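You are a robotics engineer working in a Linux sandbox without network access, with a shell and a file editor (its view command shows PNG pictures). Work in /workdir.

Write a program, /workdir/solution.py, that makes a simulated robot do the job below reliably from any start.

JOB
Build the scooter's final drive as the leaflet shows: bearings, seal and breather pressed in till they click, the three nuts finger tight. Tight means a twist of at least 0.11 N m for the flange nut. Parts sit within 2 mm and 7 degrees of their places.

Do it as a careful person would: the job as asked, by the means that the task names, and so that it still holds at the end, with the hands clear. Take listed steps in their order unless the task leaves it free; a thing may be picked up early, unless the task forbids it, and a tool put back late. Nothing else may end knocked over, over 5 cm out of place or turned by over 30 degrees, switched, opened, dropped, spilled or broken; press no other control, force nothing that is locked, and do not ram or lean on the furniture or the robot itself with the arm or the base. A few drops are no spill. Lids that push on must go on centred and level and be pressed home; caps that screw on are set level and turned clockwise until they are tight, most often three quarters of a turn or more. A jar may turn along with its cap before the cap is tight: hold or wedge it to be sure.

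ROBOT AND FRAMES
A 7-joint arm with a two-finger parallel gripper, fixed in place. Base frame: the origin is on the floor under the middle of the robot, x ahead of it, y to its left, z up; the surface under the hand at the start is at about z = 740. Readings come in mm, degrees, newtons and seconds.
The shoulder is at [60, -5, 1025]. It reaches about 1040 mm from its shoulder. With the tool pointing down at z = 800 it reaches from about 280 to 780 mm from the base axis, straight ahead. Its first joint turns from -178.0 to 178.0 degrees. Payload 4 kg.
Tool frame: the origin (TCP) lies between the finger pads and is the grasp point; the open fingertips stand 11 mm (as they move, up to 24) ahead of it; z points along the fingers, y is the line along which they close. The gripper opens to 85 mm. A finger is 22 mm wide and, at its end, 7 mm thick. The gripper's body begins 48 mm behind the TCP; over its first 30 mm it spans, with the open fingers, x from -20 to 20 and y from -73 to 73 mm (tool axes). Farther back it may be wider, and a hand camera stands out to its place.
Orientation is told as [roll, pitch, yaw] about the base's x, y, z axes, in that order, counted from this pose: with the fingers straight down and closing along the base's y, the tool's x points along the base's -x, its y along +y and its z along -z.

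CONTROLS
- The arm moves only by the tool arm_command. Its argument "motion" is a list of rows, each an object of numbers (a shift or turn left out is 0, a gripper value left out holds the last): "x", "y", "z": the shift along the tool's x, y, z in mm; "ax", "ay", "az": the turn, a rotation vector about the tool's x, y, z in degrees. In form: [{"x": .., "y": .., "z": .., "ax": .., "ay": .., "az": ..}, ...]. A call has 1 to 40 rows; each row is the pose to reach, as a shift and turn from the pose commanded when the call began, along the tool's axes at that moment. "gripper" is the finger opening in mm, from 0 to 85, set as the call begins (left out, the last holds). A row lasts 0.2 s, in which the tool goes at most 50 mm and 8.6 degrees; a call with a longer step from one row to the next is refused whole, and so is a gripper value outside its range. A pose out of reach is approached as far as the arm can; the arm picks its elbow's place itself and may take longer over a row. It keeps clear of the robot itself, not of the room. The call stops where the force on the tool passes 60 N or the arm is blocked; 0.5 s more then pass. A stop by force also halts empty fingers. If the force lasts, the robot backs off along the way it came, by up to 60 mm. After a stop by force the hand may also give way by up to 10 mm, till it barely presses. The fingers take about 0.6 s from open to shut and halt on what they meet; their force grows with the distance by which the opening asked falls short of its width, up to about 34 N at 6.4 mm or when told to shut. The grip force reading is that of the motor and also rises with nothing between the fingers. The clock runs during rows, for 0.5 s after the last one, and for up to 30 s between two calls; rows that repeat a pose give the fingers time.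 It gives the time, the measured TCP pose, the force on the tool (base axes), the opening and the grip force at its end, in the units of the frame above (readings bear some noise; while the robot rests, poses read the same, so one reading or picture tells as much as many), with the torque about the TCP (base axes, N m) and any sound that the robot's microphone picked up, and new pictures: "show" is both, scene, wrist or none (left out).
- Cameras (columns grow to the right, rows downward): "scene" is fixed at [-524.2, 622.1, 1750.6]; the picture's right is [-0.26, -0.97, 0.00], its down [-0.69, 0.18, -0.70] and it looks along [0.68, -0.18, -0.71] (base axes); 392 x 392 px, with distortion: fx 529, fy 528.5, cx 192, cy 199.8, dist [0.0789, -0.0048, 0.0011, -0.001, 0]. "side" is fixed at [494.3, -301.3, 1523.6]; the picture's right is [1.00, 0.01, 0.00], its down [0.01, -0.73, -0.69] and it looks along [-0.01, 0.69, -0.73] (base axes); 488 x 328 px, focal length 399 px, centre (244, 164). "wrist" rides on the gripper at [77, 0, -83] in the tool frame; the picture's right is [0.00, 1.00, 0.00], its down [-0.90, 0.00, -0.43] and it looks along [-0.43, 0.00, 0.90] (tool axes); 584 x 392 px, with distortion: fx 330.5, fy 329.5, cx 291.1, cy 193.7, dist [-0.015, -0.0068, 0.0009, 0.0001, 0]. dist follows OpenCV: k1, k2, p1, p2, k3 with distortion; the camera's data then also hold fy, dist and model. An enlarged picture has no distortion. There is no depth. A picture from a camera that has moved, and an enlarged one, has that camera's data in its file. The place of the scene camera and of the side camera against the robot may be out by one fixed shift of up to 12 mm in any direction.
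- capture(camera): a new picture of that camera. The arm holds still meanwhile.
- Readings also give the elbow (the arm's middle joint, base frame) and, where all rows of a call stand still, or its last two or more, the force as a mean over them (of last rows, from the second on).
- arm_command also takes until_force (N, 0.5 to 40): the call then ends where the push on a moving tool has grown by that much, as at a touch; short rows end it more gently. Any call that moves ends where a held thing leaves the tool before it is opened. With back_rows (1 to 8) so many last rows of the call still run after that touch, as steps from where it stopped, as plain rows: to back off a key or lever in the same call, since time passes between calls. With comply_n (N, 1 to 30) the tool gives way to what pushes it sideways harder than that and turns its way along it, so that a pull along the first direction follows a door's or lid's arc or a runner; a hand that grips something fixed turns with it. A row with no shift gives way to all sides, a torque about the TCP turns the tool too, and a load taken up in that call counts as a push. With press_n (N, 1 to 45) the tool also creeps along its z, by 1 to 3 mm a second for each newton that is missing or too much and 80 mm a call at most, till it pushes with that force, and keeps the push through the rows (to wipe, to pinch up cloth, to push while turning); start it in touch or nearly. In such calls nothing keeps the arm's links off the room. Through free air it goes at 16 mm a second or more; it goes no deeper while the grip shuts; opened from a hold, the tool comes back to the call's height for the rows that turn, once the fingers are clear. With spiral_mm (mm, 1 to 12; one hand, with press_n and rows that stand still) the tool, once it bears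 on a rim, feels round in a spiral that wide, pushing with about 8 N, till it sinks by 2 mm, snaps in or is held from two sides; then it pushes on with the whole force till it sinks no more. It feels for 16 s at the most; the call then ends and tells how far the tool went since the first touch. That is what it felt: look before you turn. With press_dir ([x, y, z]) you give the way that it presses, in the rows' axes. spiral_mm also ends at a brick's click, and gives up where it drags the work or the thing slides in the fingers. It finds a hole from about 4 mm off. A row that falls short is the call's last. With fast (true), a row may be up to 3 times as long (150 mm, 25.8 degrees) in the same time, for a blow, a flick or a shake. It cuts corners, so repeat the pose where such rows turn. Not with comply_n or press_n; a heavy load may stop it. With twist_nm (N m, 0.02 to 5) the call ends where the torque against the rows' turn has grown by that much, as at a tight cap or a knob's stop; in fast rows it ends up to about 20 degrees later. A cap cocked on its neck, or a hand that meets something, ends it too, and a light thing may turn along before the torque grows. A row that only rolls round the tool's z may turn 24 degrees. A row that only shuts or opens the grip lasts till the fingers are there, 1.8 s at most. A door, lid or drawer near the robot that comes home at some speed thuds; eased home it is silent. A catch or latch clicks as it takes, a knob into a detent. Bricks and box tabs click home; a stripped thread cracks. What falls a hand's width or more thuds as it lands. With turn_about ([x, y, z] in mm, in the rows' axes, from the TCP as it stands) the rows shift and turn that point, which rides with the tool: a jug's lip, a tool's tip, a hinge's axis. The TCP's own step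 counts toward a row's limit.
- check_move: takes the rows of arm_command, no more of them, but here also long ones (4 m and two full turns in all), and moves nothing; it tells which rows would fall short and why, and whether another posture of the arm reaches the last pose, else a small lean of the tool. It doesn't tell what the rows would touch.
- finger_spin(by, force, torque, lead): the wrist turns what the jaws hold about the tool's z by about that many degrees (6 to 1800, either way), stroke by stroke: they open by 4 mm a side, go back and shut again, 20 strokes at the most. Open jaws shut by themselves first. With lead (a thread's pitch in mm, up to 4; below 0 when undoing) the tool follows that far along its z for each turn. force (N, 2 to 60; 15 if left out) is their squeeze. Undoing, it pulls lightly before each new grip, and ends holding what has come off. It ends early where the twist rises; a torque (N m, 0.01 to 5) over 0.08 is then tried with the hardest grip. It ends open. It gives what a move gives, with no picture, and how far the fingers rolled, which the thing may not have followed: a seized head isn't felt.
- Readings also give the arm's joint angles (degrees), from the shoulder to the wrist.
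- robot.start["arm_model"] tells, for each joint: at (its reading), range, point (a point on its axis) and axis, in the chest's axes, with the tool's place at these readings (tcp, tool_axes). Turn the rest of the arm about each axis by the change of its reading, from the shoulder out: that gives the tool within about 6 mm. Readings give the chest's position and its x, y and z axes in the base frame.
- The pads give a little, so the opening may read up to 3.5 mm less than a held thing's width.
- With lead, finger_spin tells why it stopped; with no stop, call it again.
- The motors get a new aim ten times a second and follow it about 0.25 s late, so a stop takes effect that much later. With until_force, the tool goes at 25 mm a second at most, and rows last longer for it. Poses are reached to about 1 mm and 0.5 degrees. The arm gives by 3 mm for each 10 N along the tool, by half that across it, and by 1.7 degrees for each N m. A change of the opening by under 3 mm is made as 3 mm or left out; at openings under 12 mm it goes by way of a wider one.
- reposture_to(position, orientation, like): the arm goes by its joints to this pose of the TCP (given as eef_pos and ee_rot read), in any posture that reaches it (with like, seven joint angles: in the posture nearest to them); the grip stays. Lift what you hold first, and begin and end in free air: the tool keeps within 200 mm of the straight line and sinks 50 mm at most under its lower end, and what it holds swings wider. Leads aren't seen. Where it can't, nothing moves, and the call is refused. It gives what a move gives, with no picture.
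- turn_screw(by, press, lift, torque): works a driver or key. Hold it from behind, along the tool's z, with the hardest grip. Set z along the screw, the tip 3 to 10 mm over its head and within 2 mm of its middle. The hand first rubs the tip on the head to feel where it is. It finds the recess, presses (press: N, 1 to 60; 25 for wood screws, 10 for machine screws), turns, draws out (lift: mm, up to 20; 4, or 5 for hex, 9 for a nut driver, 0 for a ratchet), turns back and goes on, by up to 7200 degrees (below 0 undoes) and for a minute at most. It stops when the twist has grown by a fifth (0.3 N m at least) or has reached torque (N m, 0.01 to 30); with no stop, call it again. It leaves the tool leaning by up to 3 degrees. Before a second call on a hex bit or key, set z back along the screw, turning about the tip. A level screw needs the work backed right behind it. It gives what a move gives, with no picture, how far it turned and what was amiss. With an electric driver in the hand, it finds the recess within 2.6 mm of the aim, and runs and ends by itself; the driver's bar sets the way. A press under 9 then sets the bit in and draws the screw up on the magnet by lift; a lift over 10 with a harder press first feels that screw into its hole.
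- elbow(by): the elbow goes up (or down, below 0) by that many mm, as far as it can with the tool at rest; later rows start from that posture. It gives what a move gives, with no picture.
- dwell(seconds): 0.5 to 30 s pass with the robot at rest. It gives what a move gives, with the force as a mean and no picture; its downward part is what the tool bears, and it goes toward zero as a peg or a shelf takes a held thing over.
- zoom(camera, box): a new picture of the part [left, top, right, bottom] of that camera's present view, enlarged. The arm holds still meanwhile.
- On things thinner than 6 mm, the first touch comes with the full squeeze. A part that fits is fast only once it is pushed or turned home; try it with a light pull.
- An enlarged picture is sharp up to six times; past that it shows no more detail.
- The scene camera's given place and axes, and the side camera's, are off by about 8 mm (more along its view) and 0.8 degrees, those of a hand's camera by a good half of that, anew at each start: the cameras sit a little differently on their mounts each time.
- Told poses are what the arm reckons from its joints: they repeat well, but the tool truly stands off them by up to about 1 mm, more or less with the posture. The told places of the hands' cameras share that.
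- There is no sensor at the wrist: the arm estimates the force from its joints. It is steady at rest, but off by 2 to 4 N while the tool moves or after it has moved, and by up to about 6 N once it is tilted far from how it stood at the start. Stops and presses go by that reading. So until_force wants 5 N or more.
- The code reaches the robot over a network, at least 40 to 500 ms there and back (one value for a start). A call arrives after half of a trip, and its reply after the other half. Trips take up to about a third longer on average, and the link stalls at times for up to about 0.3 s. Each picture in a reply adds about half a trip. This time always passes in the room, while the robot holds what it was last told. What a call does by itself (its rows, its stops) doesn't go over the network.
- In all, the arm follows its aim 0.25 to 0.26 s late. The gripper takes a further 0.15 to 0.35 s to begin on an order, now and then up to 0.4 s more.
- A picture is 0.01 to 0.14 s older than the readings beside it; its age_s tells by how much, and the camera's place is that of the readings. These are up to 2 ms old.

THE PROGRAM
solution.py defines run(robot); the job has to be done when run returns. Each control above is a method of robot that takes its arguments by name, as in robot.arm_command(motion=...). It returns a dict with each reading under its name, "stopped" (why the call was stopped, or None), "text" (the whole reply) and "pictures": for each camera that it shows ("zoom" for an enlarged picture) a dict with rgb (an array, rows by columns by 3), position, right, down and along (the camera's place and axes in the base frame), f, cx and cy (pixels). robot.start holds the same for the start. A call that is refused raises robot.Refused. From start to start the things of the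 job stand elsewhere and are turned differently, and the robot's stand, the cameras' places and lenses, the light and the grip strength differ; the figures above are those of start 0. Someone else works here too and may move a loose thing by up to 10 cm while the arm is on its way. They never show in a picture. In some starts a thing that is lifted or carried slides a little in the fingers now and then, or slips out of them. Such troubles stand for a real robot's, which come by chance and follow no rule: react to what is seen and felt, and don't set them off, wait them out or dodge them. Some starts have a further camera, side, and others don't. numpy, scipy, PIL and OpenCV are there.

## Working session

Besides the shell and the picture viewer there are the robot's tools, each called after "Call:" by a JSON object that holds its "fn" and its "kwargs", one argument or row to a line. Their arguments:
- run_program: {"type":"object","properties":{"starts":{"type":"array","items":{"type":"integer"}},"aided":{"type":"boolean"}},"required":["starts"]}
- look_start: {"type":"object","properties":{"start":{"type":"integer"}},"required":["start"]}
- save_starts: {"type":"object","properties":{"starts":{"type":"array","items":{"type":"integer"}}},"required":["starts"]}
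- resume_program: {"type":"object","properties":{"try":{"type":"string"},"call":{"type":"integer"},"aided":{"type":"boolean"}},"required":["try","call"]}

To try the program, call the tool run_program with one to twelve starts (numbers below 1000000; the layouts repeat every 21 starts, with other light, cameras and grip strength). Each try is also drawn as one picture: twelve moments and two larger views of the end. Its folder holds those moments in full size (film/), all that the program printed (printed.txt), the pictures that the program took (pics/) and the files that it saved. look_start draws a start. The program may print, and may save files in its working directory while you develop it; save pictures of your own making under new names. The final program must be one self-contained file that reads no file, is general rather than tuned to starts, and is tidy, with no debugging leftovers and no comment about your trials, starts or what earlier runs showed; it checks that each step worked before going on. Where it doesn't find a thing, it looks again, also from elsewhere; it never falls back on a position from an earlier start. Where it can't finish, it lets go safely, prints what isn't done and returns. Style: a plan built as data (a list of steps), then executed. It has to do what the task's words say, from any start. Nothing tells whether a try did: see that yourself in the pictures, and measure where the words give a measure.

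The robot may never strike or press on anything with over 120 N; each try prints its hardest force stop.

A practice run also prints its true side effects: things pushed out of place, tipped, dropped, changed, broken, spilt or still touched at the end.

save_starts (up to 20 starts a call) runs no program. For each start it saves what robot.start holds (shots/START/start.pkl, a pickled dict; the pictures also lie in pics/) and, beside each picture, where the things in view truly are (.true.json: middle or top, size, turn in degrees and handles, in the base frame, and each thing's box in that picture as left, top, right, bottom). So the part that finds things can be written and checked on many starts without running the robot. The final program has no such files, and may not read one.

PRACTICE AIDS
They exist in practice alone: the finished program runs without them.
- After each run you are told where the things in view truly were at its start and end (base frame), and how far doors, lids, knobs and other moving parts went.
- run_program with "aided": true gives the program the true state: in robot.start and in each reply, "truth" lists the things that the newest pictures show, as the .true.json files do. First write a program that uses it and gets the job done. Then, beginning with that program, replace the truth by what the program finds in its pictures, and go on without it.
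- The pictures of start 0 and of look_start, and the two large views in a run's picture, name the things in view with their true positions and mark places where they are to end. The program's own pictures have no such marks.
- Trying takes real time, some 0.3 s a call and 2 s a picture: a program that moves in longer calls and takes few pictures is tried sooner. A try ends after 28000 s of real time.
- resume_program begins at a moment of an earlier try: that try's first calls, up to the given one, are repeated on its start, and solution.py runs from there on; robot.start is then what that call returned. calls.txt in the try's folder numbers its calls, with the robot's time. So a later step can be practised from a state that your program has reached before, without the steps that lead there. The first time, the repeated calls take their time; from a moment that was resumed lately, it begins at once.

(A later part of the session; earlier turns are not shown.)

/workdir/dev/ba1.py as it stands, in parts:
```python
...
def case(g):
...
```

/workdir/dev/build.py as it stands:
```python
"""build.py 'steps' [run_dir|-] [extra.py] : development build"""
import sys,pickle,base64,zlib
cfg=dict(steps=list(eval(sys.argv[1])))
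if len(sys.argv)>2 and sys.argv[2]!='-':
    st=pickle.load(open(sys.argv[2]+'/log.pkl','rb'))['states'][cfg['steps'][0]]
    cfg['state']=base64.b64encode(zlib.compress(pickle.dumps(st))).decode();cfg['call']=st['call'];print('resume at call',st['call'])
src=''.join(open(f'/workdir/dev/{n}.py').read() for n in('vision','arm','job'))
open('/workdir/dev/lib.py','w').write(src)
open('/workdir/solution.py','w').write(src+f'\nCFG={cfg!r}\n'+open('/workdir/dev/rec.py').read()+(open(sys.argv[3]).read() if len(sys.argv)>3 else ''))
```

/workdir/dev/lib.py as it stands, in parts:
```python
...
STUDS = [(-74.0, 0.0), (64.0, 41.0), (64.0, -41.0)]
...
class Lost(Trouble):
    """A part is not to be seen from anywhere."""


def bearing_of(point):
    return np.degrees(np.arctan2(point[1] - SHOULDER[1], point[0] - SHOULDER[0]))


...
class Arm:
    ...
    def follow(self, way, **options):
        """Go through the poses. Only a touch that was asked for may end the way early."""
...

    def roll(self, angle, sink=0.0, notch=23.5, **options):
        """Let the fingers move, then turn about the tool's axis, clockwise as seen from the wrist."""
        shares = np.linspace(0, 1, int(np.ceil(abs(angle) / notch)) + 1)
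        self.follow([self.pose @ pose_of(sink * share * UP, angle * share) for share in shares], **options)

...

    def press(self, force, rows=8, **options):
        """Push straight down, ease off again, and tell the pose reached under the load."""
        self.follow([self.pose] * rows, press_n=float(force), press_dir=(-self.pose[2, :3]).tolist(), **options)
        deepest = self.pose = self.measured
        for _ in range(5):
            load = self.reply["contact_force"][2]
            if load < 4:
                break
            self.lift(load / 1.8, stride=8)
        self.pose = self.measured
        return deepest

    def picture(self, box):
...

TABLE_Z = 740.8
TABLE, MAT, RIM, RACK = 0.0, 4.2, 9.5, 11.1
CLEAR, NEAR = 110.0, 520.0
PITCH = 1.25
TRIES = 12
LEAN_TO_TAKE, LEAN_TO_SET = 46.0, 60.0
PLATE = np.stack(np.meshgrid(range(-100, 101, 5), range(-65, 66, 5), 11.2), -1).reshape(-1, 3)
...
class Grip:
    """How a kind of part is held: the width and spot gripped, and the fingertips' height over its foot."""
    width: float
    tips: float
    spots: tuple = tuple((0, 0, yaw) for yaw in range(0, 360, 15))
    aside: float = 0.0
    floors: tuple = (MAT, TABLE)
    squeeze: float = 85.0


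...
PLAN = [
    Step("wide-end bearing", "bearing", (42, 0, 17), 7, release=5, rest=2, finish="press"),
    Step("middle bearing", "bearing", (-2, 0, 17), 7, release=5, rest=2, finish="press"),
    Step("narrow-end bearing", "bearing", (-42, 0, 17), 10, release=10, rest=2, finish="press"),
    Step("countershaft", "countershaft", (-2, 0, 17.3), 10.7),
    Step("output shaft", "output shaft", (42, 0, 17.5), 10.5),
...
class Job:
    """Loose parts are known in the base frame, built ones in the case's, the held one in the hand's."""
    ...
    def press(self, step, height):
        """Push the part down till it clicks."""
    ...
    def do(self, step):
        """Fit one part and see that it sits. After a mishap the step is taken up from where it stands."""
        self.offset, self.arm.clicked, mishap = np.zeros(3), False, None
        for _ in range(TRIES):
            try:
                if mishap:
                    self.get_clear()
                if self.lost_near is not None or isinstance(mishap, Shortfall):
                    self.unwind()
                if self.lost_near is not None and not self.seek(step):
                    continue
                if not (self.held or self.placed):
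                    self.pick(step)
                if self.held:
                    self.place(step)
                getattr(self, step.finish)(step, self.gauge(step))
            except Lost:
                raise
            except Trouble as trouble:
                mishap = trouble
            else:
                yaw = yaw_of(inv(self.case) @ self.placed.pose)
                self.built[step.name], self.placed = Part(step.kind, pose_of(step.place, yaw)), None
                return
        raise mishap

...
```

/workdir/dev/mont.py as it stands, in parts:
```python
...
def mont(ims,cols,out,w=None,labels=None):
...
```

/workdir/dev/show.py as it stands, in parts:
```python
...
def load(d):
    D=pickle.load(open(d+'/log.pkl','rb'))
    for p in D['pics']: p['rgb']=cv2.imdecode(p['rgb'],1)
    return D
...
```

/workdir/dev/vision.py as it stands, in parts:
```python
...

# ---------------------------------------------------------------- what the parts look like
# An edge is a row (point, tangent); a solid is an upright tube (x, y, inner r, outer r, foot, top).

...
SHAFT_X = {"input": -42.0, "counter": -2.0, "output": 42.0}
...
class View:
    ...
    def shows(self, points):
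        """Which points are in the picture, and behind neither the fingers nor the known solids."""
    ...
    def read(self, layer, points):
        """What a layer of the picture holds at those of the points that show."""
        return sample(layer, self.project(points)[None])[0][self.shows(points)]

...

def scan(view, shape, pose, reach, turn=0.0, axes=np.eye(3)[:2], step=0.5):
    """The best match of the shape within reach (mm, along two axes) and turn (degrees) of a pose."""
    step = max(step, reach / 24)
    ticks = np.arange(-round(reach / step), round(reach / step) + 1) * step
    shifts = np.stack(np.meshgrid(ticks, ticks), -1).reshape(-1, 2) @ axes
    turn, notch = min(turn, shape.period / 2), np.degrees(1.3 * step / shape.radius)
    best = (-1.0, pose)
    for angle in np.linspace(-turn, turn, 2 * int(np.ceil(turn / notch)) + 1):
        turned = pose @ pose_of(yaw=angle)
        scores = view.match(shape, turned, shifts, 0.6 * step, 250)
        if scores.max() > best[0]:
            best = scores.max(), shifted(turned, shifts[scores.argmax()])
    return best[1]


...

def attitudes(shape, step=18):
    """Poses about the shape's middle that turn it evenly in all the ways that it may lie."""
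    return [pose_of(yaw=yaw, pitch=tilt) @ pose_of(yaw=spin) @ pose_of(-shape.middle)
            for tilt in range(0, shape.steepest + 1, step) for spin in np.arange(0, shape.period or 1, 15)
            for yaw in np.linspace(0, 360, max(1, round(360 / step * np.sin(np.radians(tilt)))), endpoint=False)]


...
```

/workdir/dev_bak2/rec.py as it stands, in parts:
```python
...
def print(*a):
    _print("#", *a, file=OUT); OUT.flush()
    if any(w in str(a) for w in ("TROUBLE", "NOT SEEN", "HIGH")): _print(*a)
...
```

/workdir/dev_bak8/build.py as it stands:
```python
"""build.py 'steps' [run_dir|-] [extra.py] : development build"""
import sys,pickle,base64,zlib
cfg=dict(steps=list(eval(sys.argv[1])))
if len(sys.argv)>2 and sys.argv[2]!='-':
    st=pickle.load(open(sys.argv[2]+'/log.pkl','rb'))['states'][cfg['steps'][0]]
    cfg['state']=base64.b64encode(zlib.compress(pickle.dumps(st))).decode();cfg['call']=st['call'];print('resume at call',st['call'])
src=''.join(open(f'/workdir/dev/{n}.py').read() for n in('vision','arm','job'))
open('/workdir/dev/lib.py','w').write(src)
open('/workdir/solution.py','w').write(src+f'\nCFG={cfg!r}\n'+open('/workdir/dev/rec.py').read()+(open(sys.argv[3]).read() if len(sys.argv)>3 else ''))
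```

View /workdir/pics/t.png

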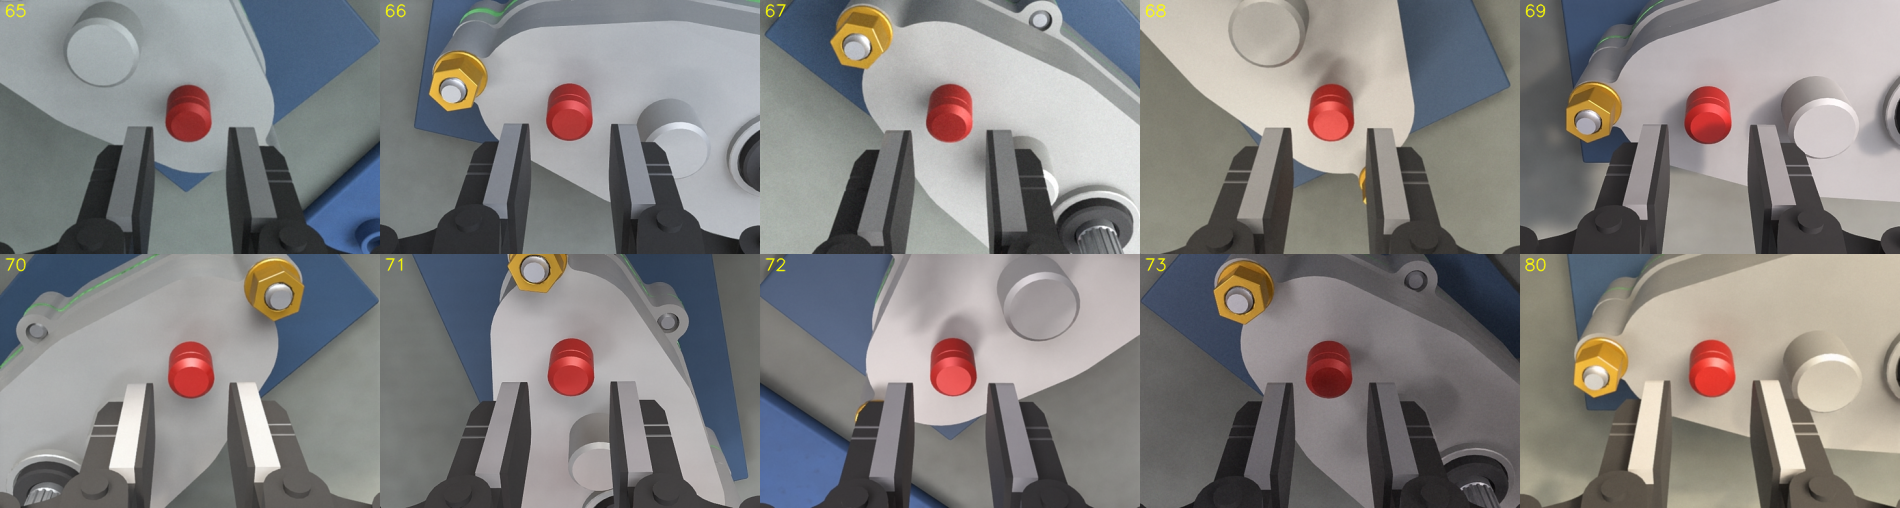

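```bash
cd /workdir; cat dev/lint.py; grep -n "\.press(\|\.roll(\|stride=\|\.fell_short\|two_faced\|\.variants\|SHAFT_X\|Grip(\|\.aside\|RIM\b" dev/lib.py | cut -c1-150 | head -70; grep -n -i -E "trial|start [0-9]|run 0|debug|earlier run|TODO" dev/lib.py; python3 -m pyflakes dev/lib.py 2>&1 | head; python3 -m pycodestyle --max-line-length=120 dev/lib.py 2>&1 | head
```

```text
"""names that are used but never defined, and methods that are never used"""
import ast,sys,builtins,re
src=open(sys.argv[1]).read();t=ast.parse(src)
stored={n.id for n in ast.walk(t) if isinstance(n,ast.Name) and not isinstance(n.ctx,ast.Load)}|{n.name for n in ast.walk(t) if isinstance(n,(ast.FunctionDef,ast.ClassDef))}|{n.arg for n in ast.walk(t) if isinstance(n,ast.arg)}|{(a.asname or a.name) for n in ast.walk(t) if isinstance(n,(ast.Import,ast.ImportFrom)) for a in n.names}|{n.name for n in ast.walk(t) if isinstance(n,ast.ExceptHandler)}
print('undefined',{n.id for n in ast.walk(t) if isinstance(n,ast.Name)}-stored-set(dir(builtins)))
print('unused',[n for n in stored if n and len(re.findall(r'\b'+n+r'\b',src))<2])
for c in [n for n in t.body if isinstance(n,ast.ClassDef)]:
    have={n.name for n in c.body if isinstance(n,ast.FunctionDef)}|{n.attr for n in ast.walk(c) if isinstance(n,ast.Attribute) and isinstance(n.ctx,ast.Store)}|{n.target.id for n in c.body if isinstance(n,ast.AnnAssign)}
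    bad={n.attr for n in ast.walk(c) if isinstance(n,ast.Attribute) and isinstance(n.value,ast.Name) and n.value.id=='self'}-have
    if bad:print(c.name,bad)
print('long lines',[i+1 for i,l in enumerate(src.split('\n')) if len(l)>120],'lines',src.count('\n'))
82:    sides = np.roll(corners, -1, 0) - corners
106:SHAFT_X = {"input": -42.0, "counter": -2.0, "output": 42.0}
232:SEATS = [(x, 0.0) for x in SHAFT_X.values()]
299:    def __init__(self, rings, *sections, two_faced=False, usual=0.9):
300:        height = sum(sections[0][2:]) if two_faced else max(z for _, z in rings)
301:        edges = [ring(*each) for each in rings] + [ring(radius, height - z) for radius, z in rings if two_faced]
303:        self.two_faced, self.middle, self.size = two_faced, height / 2 * UP, max(self.radius, height / 2)
308:        self.rough, self.variants, self.steepest = self, [np.eye(4)], 90 if two_faced else 180
310:            self.variants = [pose_of(self.middle, 0, flip + pitch, roll) @ pose_of(-self.middle)
322:        self.rough = Lathed([(count, 0), (7.9, 0)], (7.9, count, 0, 10), two_faced=True)
323:        self.variants = [pose_of(5 * UP, 360 / count * turn / 5, pitch) @ pose_of(-5 * UP)
333:        self.two_faced, self.middle, self.size = False, self.height / 2 * UP, self.radius
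338:        self.rough, self.variants = copy(self), [np.eye(4)]
345:    "bearing": Lathed([(17.45, 0.6), (14.6, 0.3), (10.3, 0.3), (7.7, 0.6)], (7.7, 17.45, 0.6, 10.4), two_faced=True),
346:    "seal": Lathed([(14, 0.5), (7.9, 0.5)], (7.9, 14, 0.5, 7.5), two_faced=True),
347:    "collar": Lathed([(10.95, 0.4), (7.9, 0.4)], (7.9, 10.95, 0.4, 8.6), two_faced=True),
348:    "washer": Lathed([(13.9, 0), (7.7, 0)], (7.7, 13.9, 0, 2), two_faced=True),
349:    "dowel": Lathed([(2.8, 0), (4, 1.2)], (0, 4, 1.2, 20.8), two_faced=True),
808:    for variant in shape.variants:
855:    x, y, z = pose[:3, 2] * (np.copysign(1, pose[2, 2]) if shape.two_faced else 1)
969:        self.fell_short = "out of reach" in reply["text"]
970:        if reply["stopped"] or self.fell_short or astray:
1006:            if self.fell_short:
1014:    def move(self, *goals, stride=40.0, **options):
1046:            self.lift(load / 1.8, stride=8)
1072:TABLE, MAT, RIM, RACK = 0.0, 4.2, 9.5, 11.1
1096:    "cover": Grip(22, 45),
1097:    "gasket": Grip(16, -5, spots=both_ways((10, -43.55, -4.6)), floors=(RACK, MAT, TABLE), squeeze=0.9),
1098:    "large gear": Grip(23, 11.5),
1099:    "small gear": Grip(23, 11),
1100:    "bearing": Grip(35, 2.2),
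1101:    "input shaft": Grip(14.7, 36.8),
1102:    "nut": Grip(14, 3.5, spots=tuple((0, 0, yaw) for yaw in range(0, 360, 60))),
1103:    "breather": Grip(15, 4),
1104:    "collar": Grip(22, 1.2),
1105:    "output shaft": Grip(14.7, 48),
1106:    "countershaft": Grip(14.7, 29),
1107:    "washer": Grip(28, -5.3, floors=(RACK, MAT, TABLE), squeeze=4),
1108:    "seal": Grip(28, 1.2, squeeze=3.5),
1109:    "dowel": Grip(8, 12, aside=3),
1113:    "gasket": [GRIPS["gasket"], Grip(17, -5, spots=both_ways((-24.2, 37.5, 18.2))),
1114:               Grip(20.4, -5, spots=both_ways((-74, 0, 90), (64, 41, -28), (64, -41, 28)))],
1193:    along = np.clip(grip.aside + aside - min(7.5, lean / 3), -7.5, 7.5)
1281:        cells = np.stack(np.meshgrid(ticks, ticks, RIM), -1).reshape(-1, 3)
1659:        arm.lift(14, stride=5)
1666:        self.arm.lift(min(part.shape.height - grip.tips + 14, 40), stride=10)
1736:            arm.move(self.hand_at(step, 0, height), stride=6)
1741:                arm.lift(step.entry + 3 - height, stride=6)
1761:            arm.move(self.hand_at(step, yaw, step.entry + 5), stride=20)
1770:            arm.lift(5, stride=10)
1823:            arm.press(force)
1866:                arm.roll(-300, gripper=23.0)
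1868:            arm.roll(turn, PITCH * turn / 360, gripper=11.0)
1891:        self.arm.roll(self.arm.reply["joint angles"][6] / 3)
1917:            arm.lift(14, stride=5)
1922:            arm.lift(30, stride=10)
1930:        self.arm.lift(14, stride=5)
python3.13: No module named pyflakes
python3.13: No module named pycodestyle
```

```bash
cd /workdir; for s in 69 71 66; do echo "--- $s"; grep -n -B7 "TROUBLE the \(fingers missed\|gasket\|bearing is no\)" runs/030_start$s/trace.txt | sed -E 's/^[0-9]+[-:]//; s/^([0-9]+) [0-9]+s /\1 /' | cut -c1-190 | tail -18; done
```

```text
--- 69
   fit bearing [32] [627.39 229.99 744.88] d [-0.12  0.02  0.  ] yaw 1.7 tilt 0.0 q 0.03
82 arm 4 {} t 169.1 [631.2, 227.6, 874.6] [-0.1, 0.0, -163.6] F [-0.9, -0.6, 0.0] w 42.8 0.1 e 1295  
83 arm 5 {'gripper': 85.0} t 170.8 [615.1, 188.3, 971.1] [0.3, 25.5, -161.3] F [0.8, -0.2, -0.1] w 85.2 0.0 e 1405  
84 zoom pic 33
85 arm 3 {'gripper': 85.0} t 172.5 [589.1, 252.9, 969.7] [0.3, 25.4, -154.6] F [1.3, -0.2, -0.7] w 85.2 0.0 e 1404  
86 zoom pic 34
# take_stock [('bearing', [625.0, 169.0, 745.0])] cpu 0
# TROUBLE the bearing is no longer where it was
--
   fit bearing [36] [625.52 168.19 744.88] d [ 0.14  0.03 -0.  ] yaw 1.7 tilt 0.0 q 0.98
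92 arm 3 {'until_force': 7} t 182.2 [624.6, 169.7, 775.3] [0.0, 0.0, -163.4] F [-0.1, 0.9, 0.9] w 43.5 0.1 e 1273  stopped in row 3: FORCE
93 arm 2 {} t 183.2 [624.9, 169.5, 777.0] [0.0, 0.1, -163.4] F [0.5, 1.1, 0.2] w 43.5 0.1 e 1275  
94 zoom pic 37
   fit bearing [37] [625.65 168.32 744.88] d [ 0.13  0.13 -0.  ] yaw 3.3 tilt 0.0 q 0.98
95 arm 3 {'gripper': 0.0} t 185.5 [625.4, 169.6, 778.9] [0.1, 0.1, -163.4] F [-0.3, -0.1, 3.4] w 0.0 20.2 e 1275  
96 arm 3 {'gripper': 44.0} t 187.4 [625.0, 169.6, 776.7] [0.1, 0.1, -163.4] F [0.2, 1.0, 0.0] w 44.0 0.0 e 1275  
# TROUBLE the fingers missed the bearing
--- 71
280 zoom pic 100
   fit gasket [100] [455.42 352.72 813.23] d [-0.07 -0.14 -0.19] yaw -121.2 tilt 1.0 q 0.82
281 arm 4 {} t 468.4 [413.3, 367.4, 850.1] [-0.1, 0.1, -125.7] F [1.2, 0.7, -2.8] w 15.9 3.7 e 1354  
282 arm 17 {} t 472.5 [126.0, 393.5, 794.2] [-0.2, 1.2, -48.5] F [-0.4, 1.6, 0.7] w 15.9 4.1 e 1369  
283 arm 3 {'until_force': 6} t 474.2 [126.0, 392.9, 771.9] [-0.2, 1.2, -48.5] F [0.3, 0.6, 1.6] w 15.9 3.1 e 1358  
284 arm 3 {'gripper': 22.0} t 475.9 [125.7, 394.1, 772.0] [-0.2, 1.2, -48.5] F [0.7, 0.2, 1.2] w 21.6 0.1 e 1358  
285 arm 4 {} t 477.4 [125.8, 393.7, 792.4] [-0.2, 1.2, -48.5] F [0.7, 1.7, -1.4] w 21.6 0.1 e 1369  
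# TROUBLE the gasket catches on a stud
--- 66
   fit bearing [54] [521.97 373.16 744.71] d [-0.35  0.02  0.  ] yaw 0.7 tilt 0.0 q 0.01
140 arm 4 {} t 319.4 [526.4, 376.4, 875.6] [-0.1, 0.0, -134.4] F [0.6, 1.1, -0.5] w 44.4 0.0 e 1309  
141 arm 5 {'gripper': 85.0} t 321.1 [524.1, 329.3, 971.2] [-0.1, 25.4, -144.4] F [0.9, 0.7, -0.2] w 85.2 0.0 e 1412  
142 zoom pic 55
143 arm 3 {'gripper': 85.0} t 322.7 [479.5, 383.5, 971.0] [-0.1, 25.3, -137.6] F [-0.8, -0.2, 1.2] w 85.2 0.1 e 1411  
144 zoom pic 56
# take_stock [('bearing', [583.0, 332.0, 741.0])] cpu 0
# TROUBLE the bearing is no longer where it was
```

```bash
cd /workdir; cat > dev/t41.py <<'EOF'
from tools import *
from lib import *
for d in sorted(glob.glob('runs/027_*')+glob.glob('runs/030_*')):
    D=pickle.load(open(d+'/log.pkl','rb'));L=[e for e in D['log'] if e['kind']=='gasket'];case=[e for e in D['log'] if e['kind']=='case']
    out=[]
    for k,e in enumerate(L):
        z=e['pose'][2,3]-740.8-28
        if 40<z<56: out.append('%.0f:%.1f'%(z,np.ptp(STUDS@e['pose'][2,:2]))+str(np.round(STUDS@e['pose'][2,:2],1).tolist() if np.ptp(STUDS@e['pose'][2,:2])>1.5 else ''))
    print(d,out)
EOF
python3 dev/t41.py
```

```text
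runs/027_start55 ['54:0.4', '44:0.2']
runs/027_start56 ['54:0.7', '43:0.6']
runs/027_start57 ['54:1.2', '43:0.1']
runs/027_start58 ['54:0.4', '44:0.4']
runs/027_start59 []
runs/027_start60 ['55:0.5', '45:0.3']
runs/027_start61 ['54:0.2', '44:0.2']
runs/027_start62 ['53:0.3', '43:0.5']
runs/027_start63 ['53:0.4', '44:0.6']
runs/027_start64 ['54:0.3', '44:0.8']
runs/030_start65 ['54:1.1', '44:0.1']
runs/030_start66 ['54:1.1', '43:0.8']
runs/030_start67 ['55:0.6', '44:0.8']
runs/030_start68 ['54:0.4', '45:1.1']
runs/030_start69 ['54:0.6', '43:0.6']
runs/030_start70 ['54:0.4', '44:0.6']
runs/030_start71 ['54:0.7', '44:2.4[-1.3, 1.2, 1.1]', '54:0.4', '45:0.4']
runs/030_start72 ['55:1.3', '44:0.4']
runs/030_start73 ['54:1.3', '44:0.9']
runs/030_start80 ['54:0.4', '44:0.2']
```

```bash
cd /workdir; python3 - <<'EOF'
s=open('dev/vision.py').read()
s='''"""Build the scooter's final drive as the leaflet shows.

PLAN lists the parts in the leaflet's order; Job.do fits each one and checks that it sits. All things are found
by matching models of their edges to pictures of the hand camera, which is first calibrated on the gear case.
"""
'''+s
s=s.replace('SHAFT_X = {"input": -42.0, "counter": -2.0, "output": 42.0}\n','SEATS = [(-42.0, 0.0), (-2.0, 0.0), (42.0, 0.0)]\n')
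s=s.replace('SEATS = [(x, 0.0) for x in SHAFT_X.values()]\n','')
s=s.replace("# ---------------------------------------------------------------- what the parts look like\n","# ---------------------------------------------------------------- what the parts look like (x toward the wide end)\n")
s=s.replace('''def scan(view, shape, pose, reach''','''# ---------------------------------------------------------------- finding upright things

def scan(view, shape, pose, reach''')
s=s.replace('''def attitudes(shape, step=18):''','''# ---------------------------------------------------------------- finding things that lie any way up

def attitudes(shape, step=18):''')
open('dev/vision.py','w').write(s)

s=open('dev/arm.py').read()
s=s.replace('''    def roll(self, angle, sink=0.0, notch=23.5, **options):''','''    def roll(self, angle, sink=0.0, **options):''').replace("abs(angle) / notch","abs(angle) / 23.5")
s=s.replace('''    def press(self, force, rows=8, **options):
        """Push straight down, ease off again, and tell the pose reached under the load."""
        self.follow([self.pose] * rows, press_n=float(force), press_dir=(-self.pose[2, :3]).tolist(), **options)
        deepest = self.pose = self.measured
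''','''    def press(self, force):
        """Push straight down with the force, and ease off again."""
        self.follow([self.pose] * 8, press_n=float(force), press_dir=(-self.pose[2, :3]).tolist())
        self.pose = self.measured
''').replace("        return deepest\n","")
s=s.replace('''    """A part is not to be seen from anywhere."""

''','''    """A part is not to be seen from anywhere."""


MISHAPS = Trouble, ValueError, cv2.error  # the last two come of pictures that can't be evaluated

''')
open('dev/arm.py','w').write(s)

s=open('dev/job.py').read()
s=s.replace('''            except Trouble as trouble:
                mishap = trouble''','''            except MISHAPS as trouble:
                mishap = trouble''')
s=s.replace('''    except Trouble as trouble:
        left =''','''    except MISHAPS as trouble:
        left =''')
s=s.replace('''TABLE_Z = 740.8
TABLE, MAT, RIM, RACK = 0.0, 4.2, 9.5, 11.1
CLEAR, NEAR = 110.0, 520.0
PITCH = 1.25
TRIES = 12
''','''TABLE_Z = 740.8
TABLE, MAT, RIM, RACK = 0.0, 4.2, 9.5, 11.1  # levels over the bench top
CLEAR, NEAR = 110.0, 520.0  # a height that clears all parts, and a range that the arm reaches in any pose
PITCH = 1.25
TRIES = 12
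''')
s=s.replace('''    """How a kind of part is held: the width and spot gripped, and the fingertips' height over its foot."""
''','''    """How a kind of part is held: the width gripped, the fingertips' height over its foot, the spots (x, y, yaw)
    to grip at, the levels that it may stand on, and by how much the fingers are told to close beyond its width."""
''')
open('dev/job.py','w').write(s)
EOF
python3 dev/build.py "range(0,19)"; python3 dev/lint.py dev/lib.py; diff dev_bak8/lib.py dev/lib.py
cat > dev/t42.py <<'EOF'
from show import *
ims=[]
for s in (65,66,68,70,72,80):
    D=load(f'runs/030_start{s}');p=[i for i,p in enumerate(D['pics']) if p['f']<340][0];ims.append(np.uint8(D['pics'][p]['rgb'][:200]))
mont(ims,3,'pics/t.png',584)
EOF
python3 dev/t42.py
```

```text
undefined set()
unused ['run']
Lathed {'solids', 'radius'}
Plate {'solids', 'height', 'radius'}
long lines [] lines 2027
0a1,5
> """Build the scooter's final drive as the leaflet shows.
> 
> PLAN lists the parts in the leaflet's order; Job.do fits each one and checks that it sits. All things are found
> by matching models of their edges to pictures of the hand camera, which is first calibrated on the gear case.
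> """
76c81
< # ---------------------------------------------------------------- what the parts look like
---
> # ---------------------------------------------------------------- what the parts look like (x toward the wide end)
106c111
< SHAFT_X = {"input": -42.0, "counter": -2.0, "output": 42.0}
---
> SEATS = [(-42.0, 0.0), (-2.0, 0.0), (42.0, 0.0)]
232d236
< SEATS = [(x, 0.0) for x in SHAFT_X.values()]
563a568,569
> # ---------------------------------------------------------------- finding upright things
> 
705a712,713
> # ---------------------------------------------------------------- finding things that lie any way up
> 
882a891,893
> MISHAPS = Trouble, ValueError, cv2.error  # the last two come of pictures that can't be evaluated
> 
> 
1029c1040
<     def roll(self, angle, sink=0.0, notch=23.5, **options):
---
>     def roll(self, angle, sink=0.0, **options):
1031c1042
<         shares = np.linspace(0, 1, int(np.ceil(abs(angle) / notch)) + 1)
---
>         shares = np.linspace(0, 1, int(np.ceil(abs(angle) / 23.5)) + 1)
1038,1041c1049,1052
<     def press(self, force, rows=8, **options):
<         """Push straight down, ease off again, and tell the pose reached under the load."""
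<         self.follow([self.pose] * rows, press_n=float(force), press_dir=(-self.pose[2, :3]).tolist(), **options)
<         deepest = self.pose = self.measured
---
>     def press(self, force):
>         """Push straight down with the force, and ease off again."""
>         self.follow([self.pose] * 8, press_n=float(force), press_dir=(-self.pose[2, :3]).tolist())
>         self.pose = self.measured
1048d1058
<         return deepest
1072,1073c1082,1083
< TABLE, MAT, RIM, RACK = 0.0, 4.2, 9.5, 11.1
< CLEAR, NEAR = 110.0, 520.0
---
> TABLE, MAT, RIM, RACK = 0.0, 4.2, 9.5, 11.1  # levels over the bench top
> CLEAR, NEAR = 110.0, 520.0  # a height that clears all parts, and a range that the arm reaches in any pose
1082c1092,1093
<     """How a kind of part is held: the width and spot gripped, and the fingertips' height over its foot."""
---
>     """How a kind of part is held: the width gripped, the fingertips' height over its foot, the spots (x, y, yaw)
>     to grip at, the levels that it may stand on, and by how much the fingers are told to close beyond its width."""
1987c1998
<             except Trouble as trouble:
---
>             except MISHAPS as trouble:
2013c2024
<     except Trouble as trouble:
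---
>     except MISHAPS as trouble:
```

View /workdir/pics/t.png

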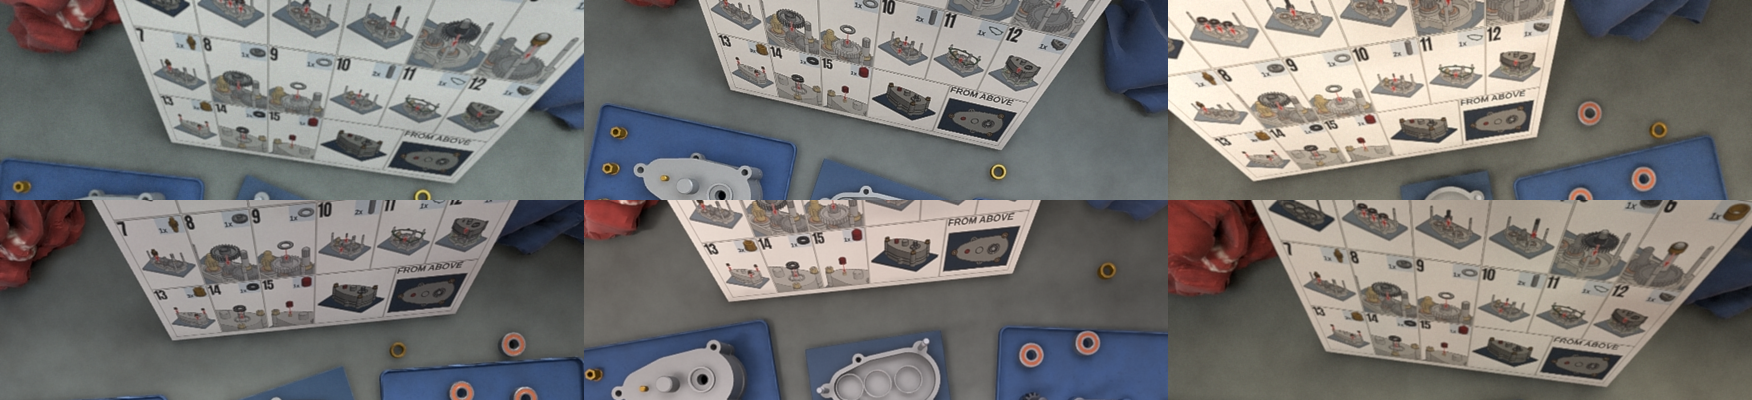

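```bash
cd /workdir; python3 - <<'EOF'
s=open('dev/job.py').read()
s=s.replace('''            except MISHAPS as trouble:
                mishap = trouble''','''            except MISHAPS as trouble:
                print(f"Mishap with the {step.name}: {trouble}.")
                mishap = trouble''')
open('dev/job.py','w').write(s)
EOF
python3 dev/build.py "range(0,19)"; python3 dev/lint.py dev/lib.py; cp dev/lib.py solution.py; rm -rf dev_bak9; cp -r dev dev_bak9; python3 -c "
import solution; print(len(solution.PLAN), solution.run)"; rm -rf __pycache__; grep -n "open(\|pickle\|import " solution.py; tail -22 solution.py; md5sum solution.py
```

```text
undefined set()
unused ['run']
Lathed {'radius', 'solids'}
Plate {'height', 'radius', 'solids'}
long lines [] lines 2028
19 <function run at 0x7f64254223e0>
6:import itertools
7:from contextlib import suppress
8:from copy import copy
9:from dataclasses import dataclass
11:import cv2
12:import numpy as np
13:from numpy.linalg import inv, norm
14:from scipy.ndimage import gaussian_filter
15:from scipy.optimize import minimize
16:from scipy.spatial.transform import Rotation
    def withdraw(self):
        """Set down what is still held and raise the hand clear."""
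        try:
            if self.arm.holding:
                self.put_back()
            if self.case is not None:
                self.get_clear()
                self.travel(self.station(bearing_of(self.case[:3, 3])))
        except Trouble as trouble:
            print(f"The hand could not withdraw: {trouble}.")


def run(robot):
    job = Job(robot)
    try:
        job.get_ready()
        for step in PLAN:
            job.do(step)
    except MISHAPS as trouble:
        left = ", ".join(step.name for step in PLAN if step.name not in job.built)
        print(f"Stopped because {trouble}. Not done: {left}.")
    job.withdraw()
08c898f84c08d43e023435679c09296a  solution.py
```

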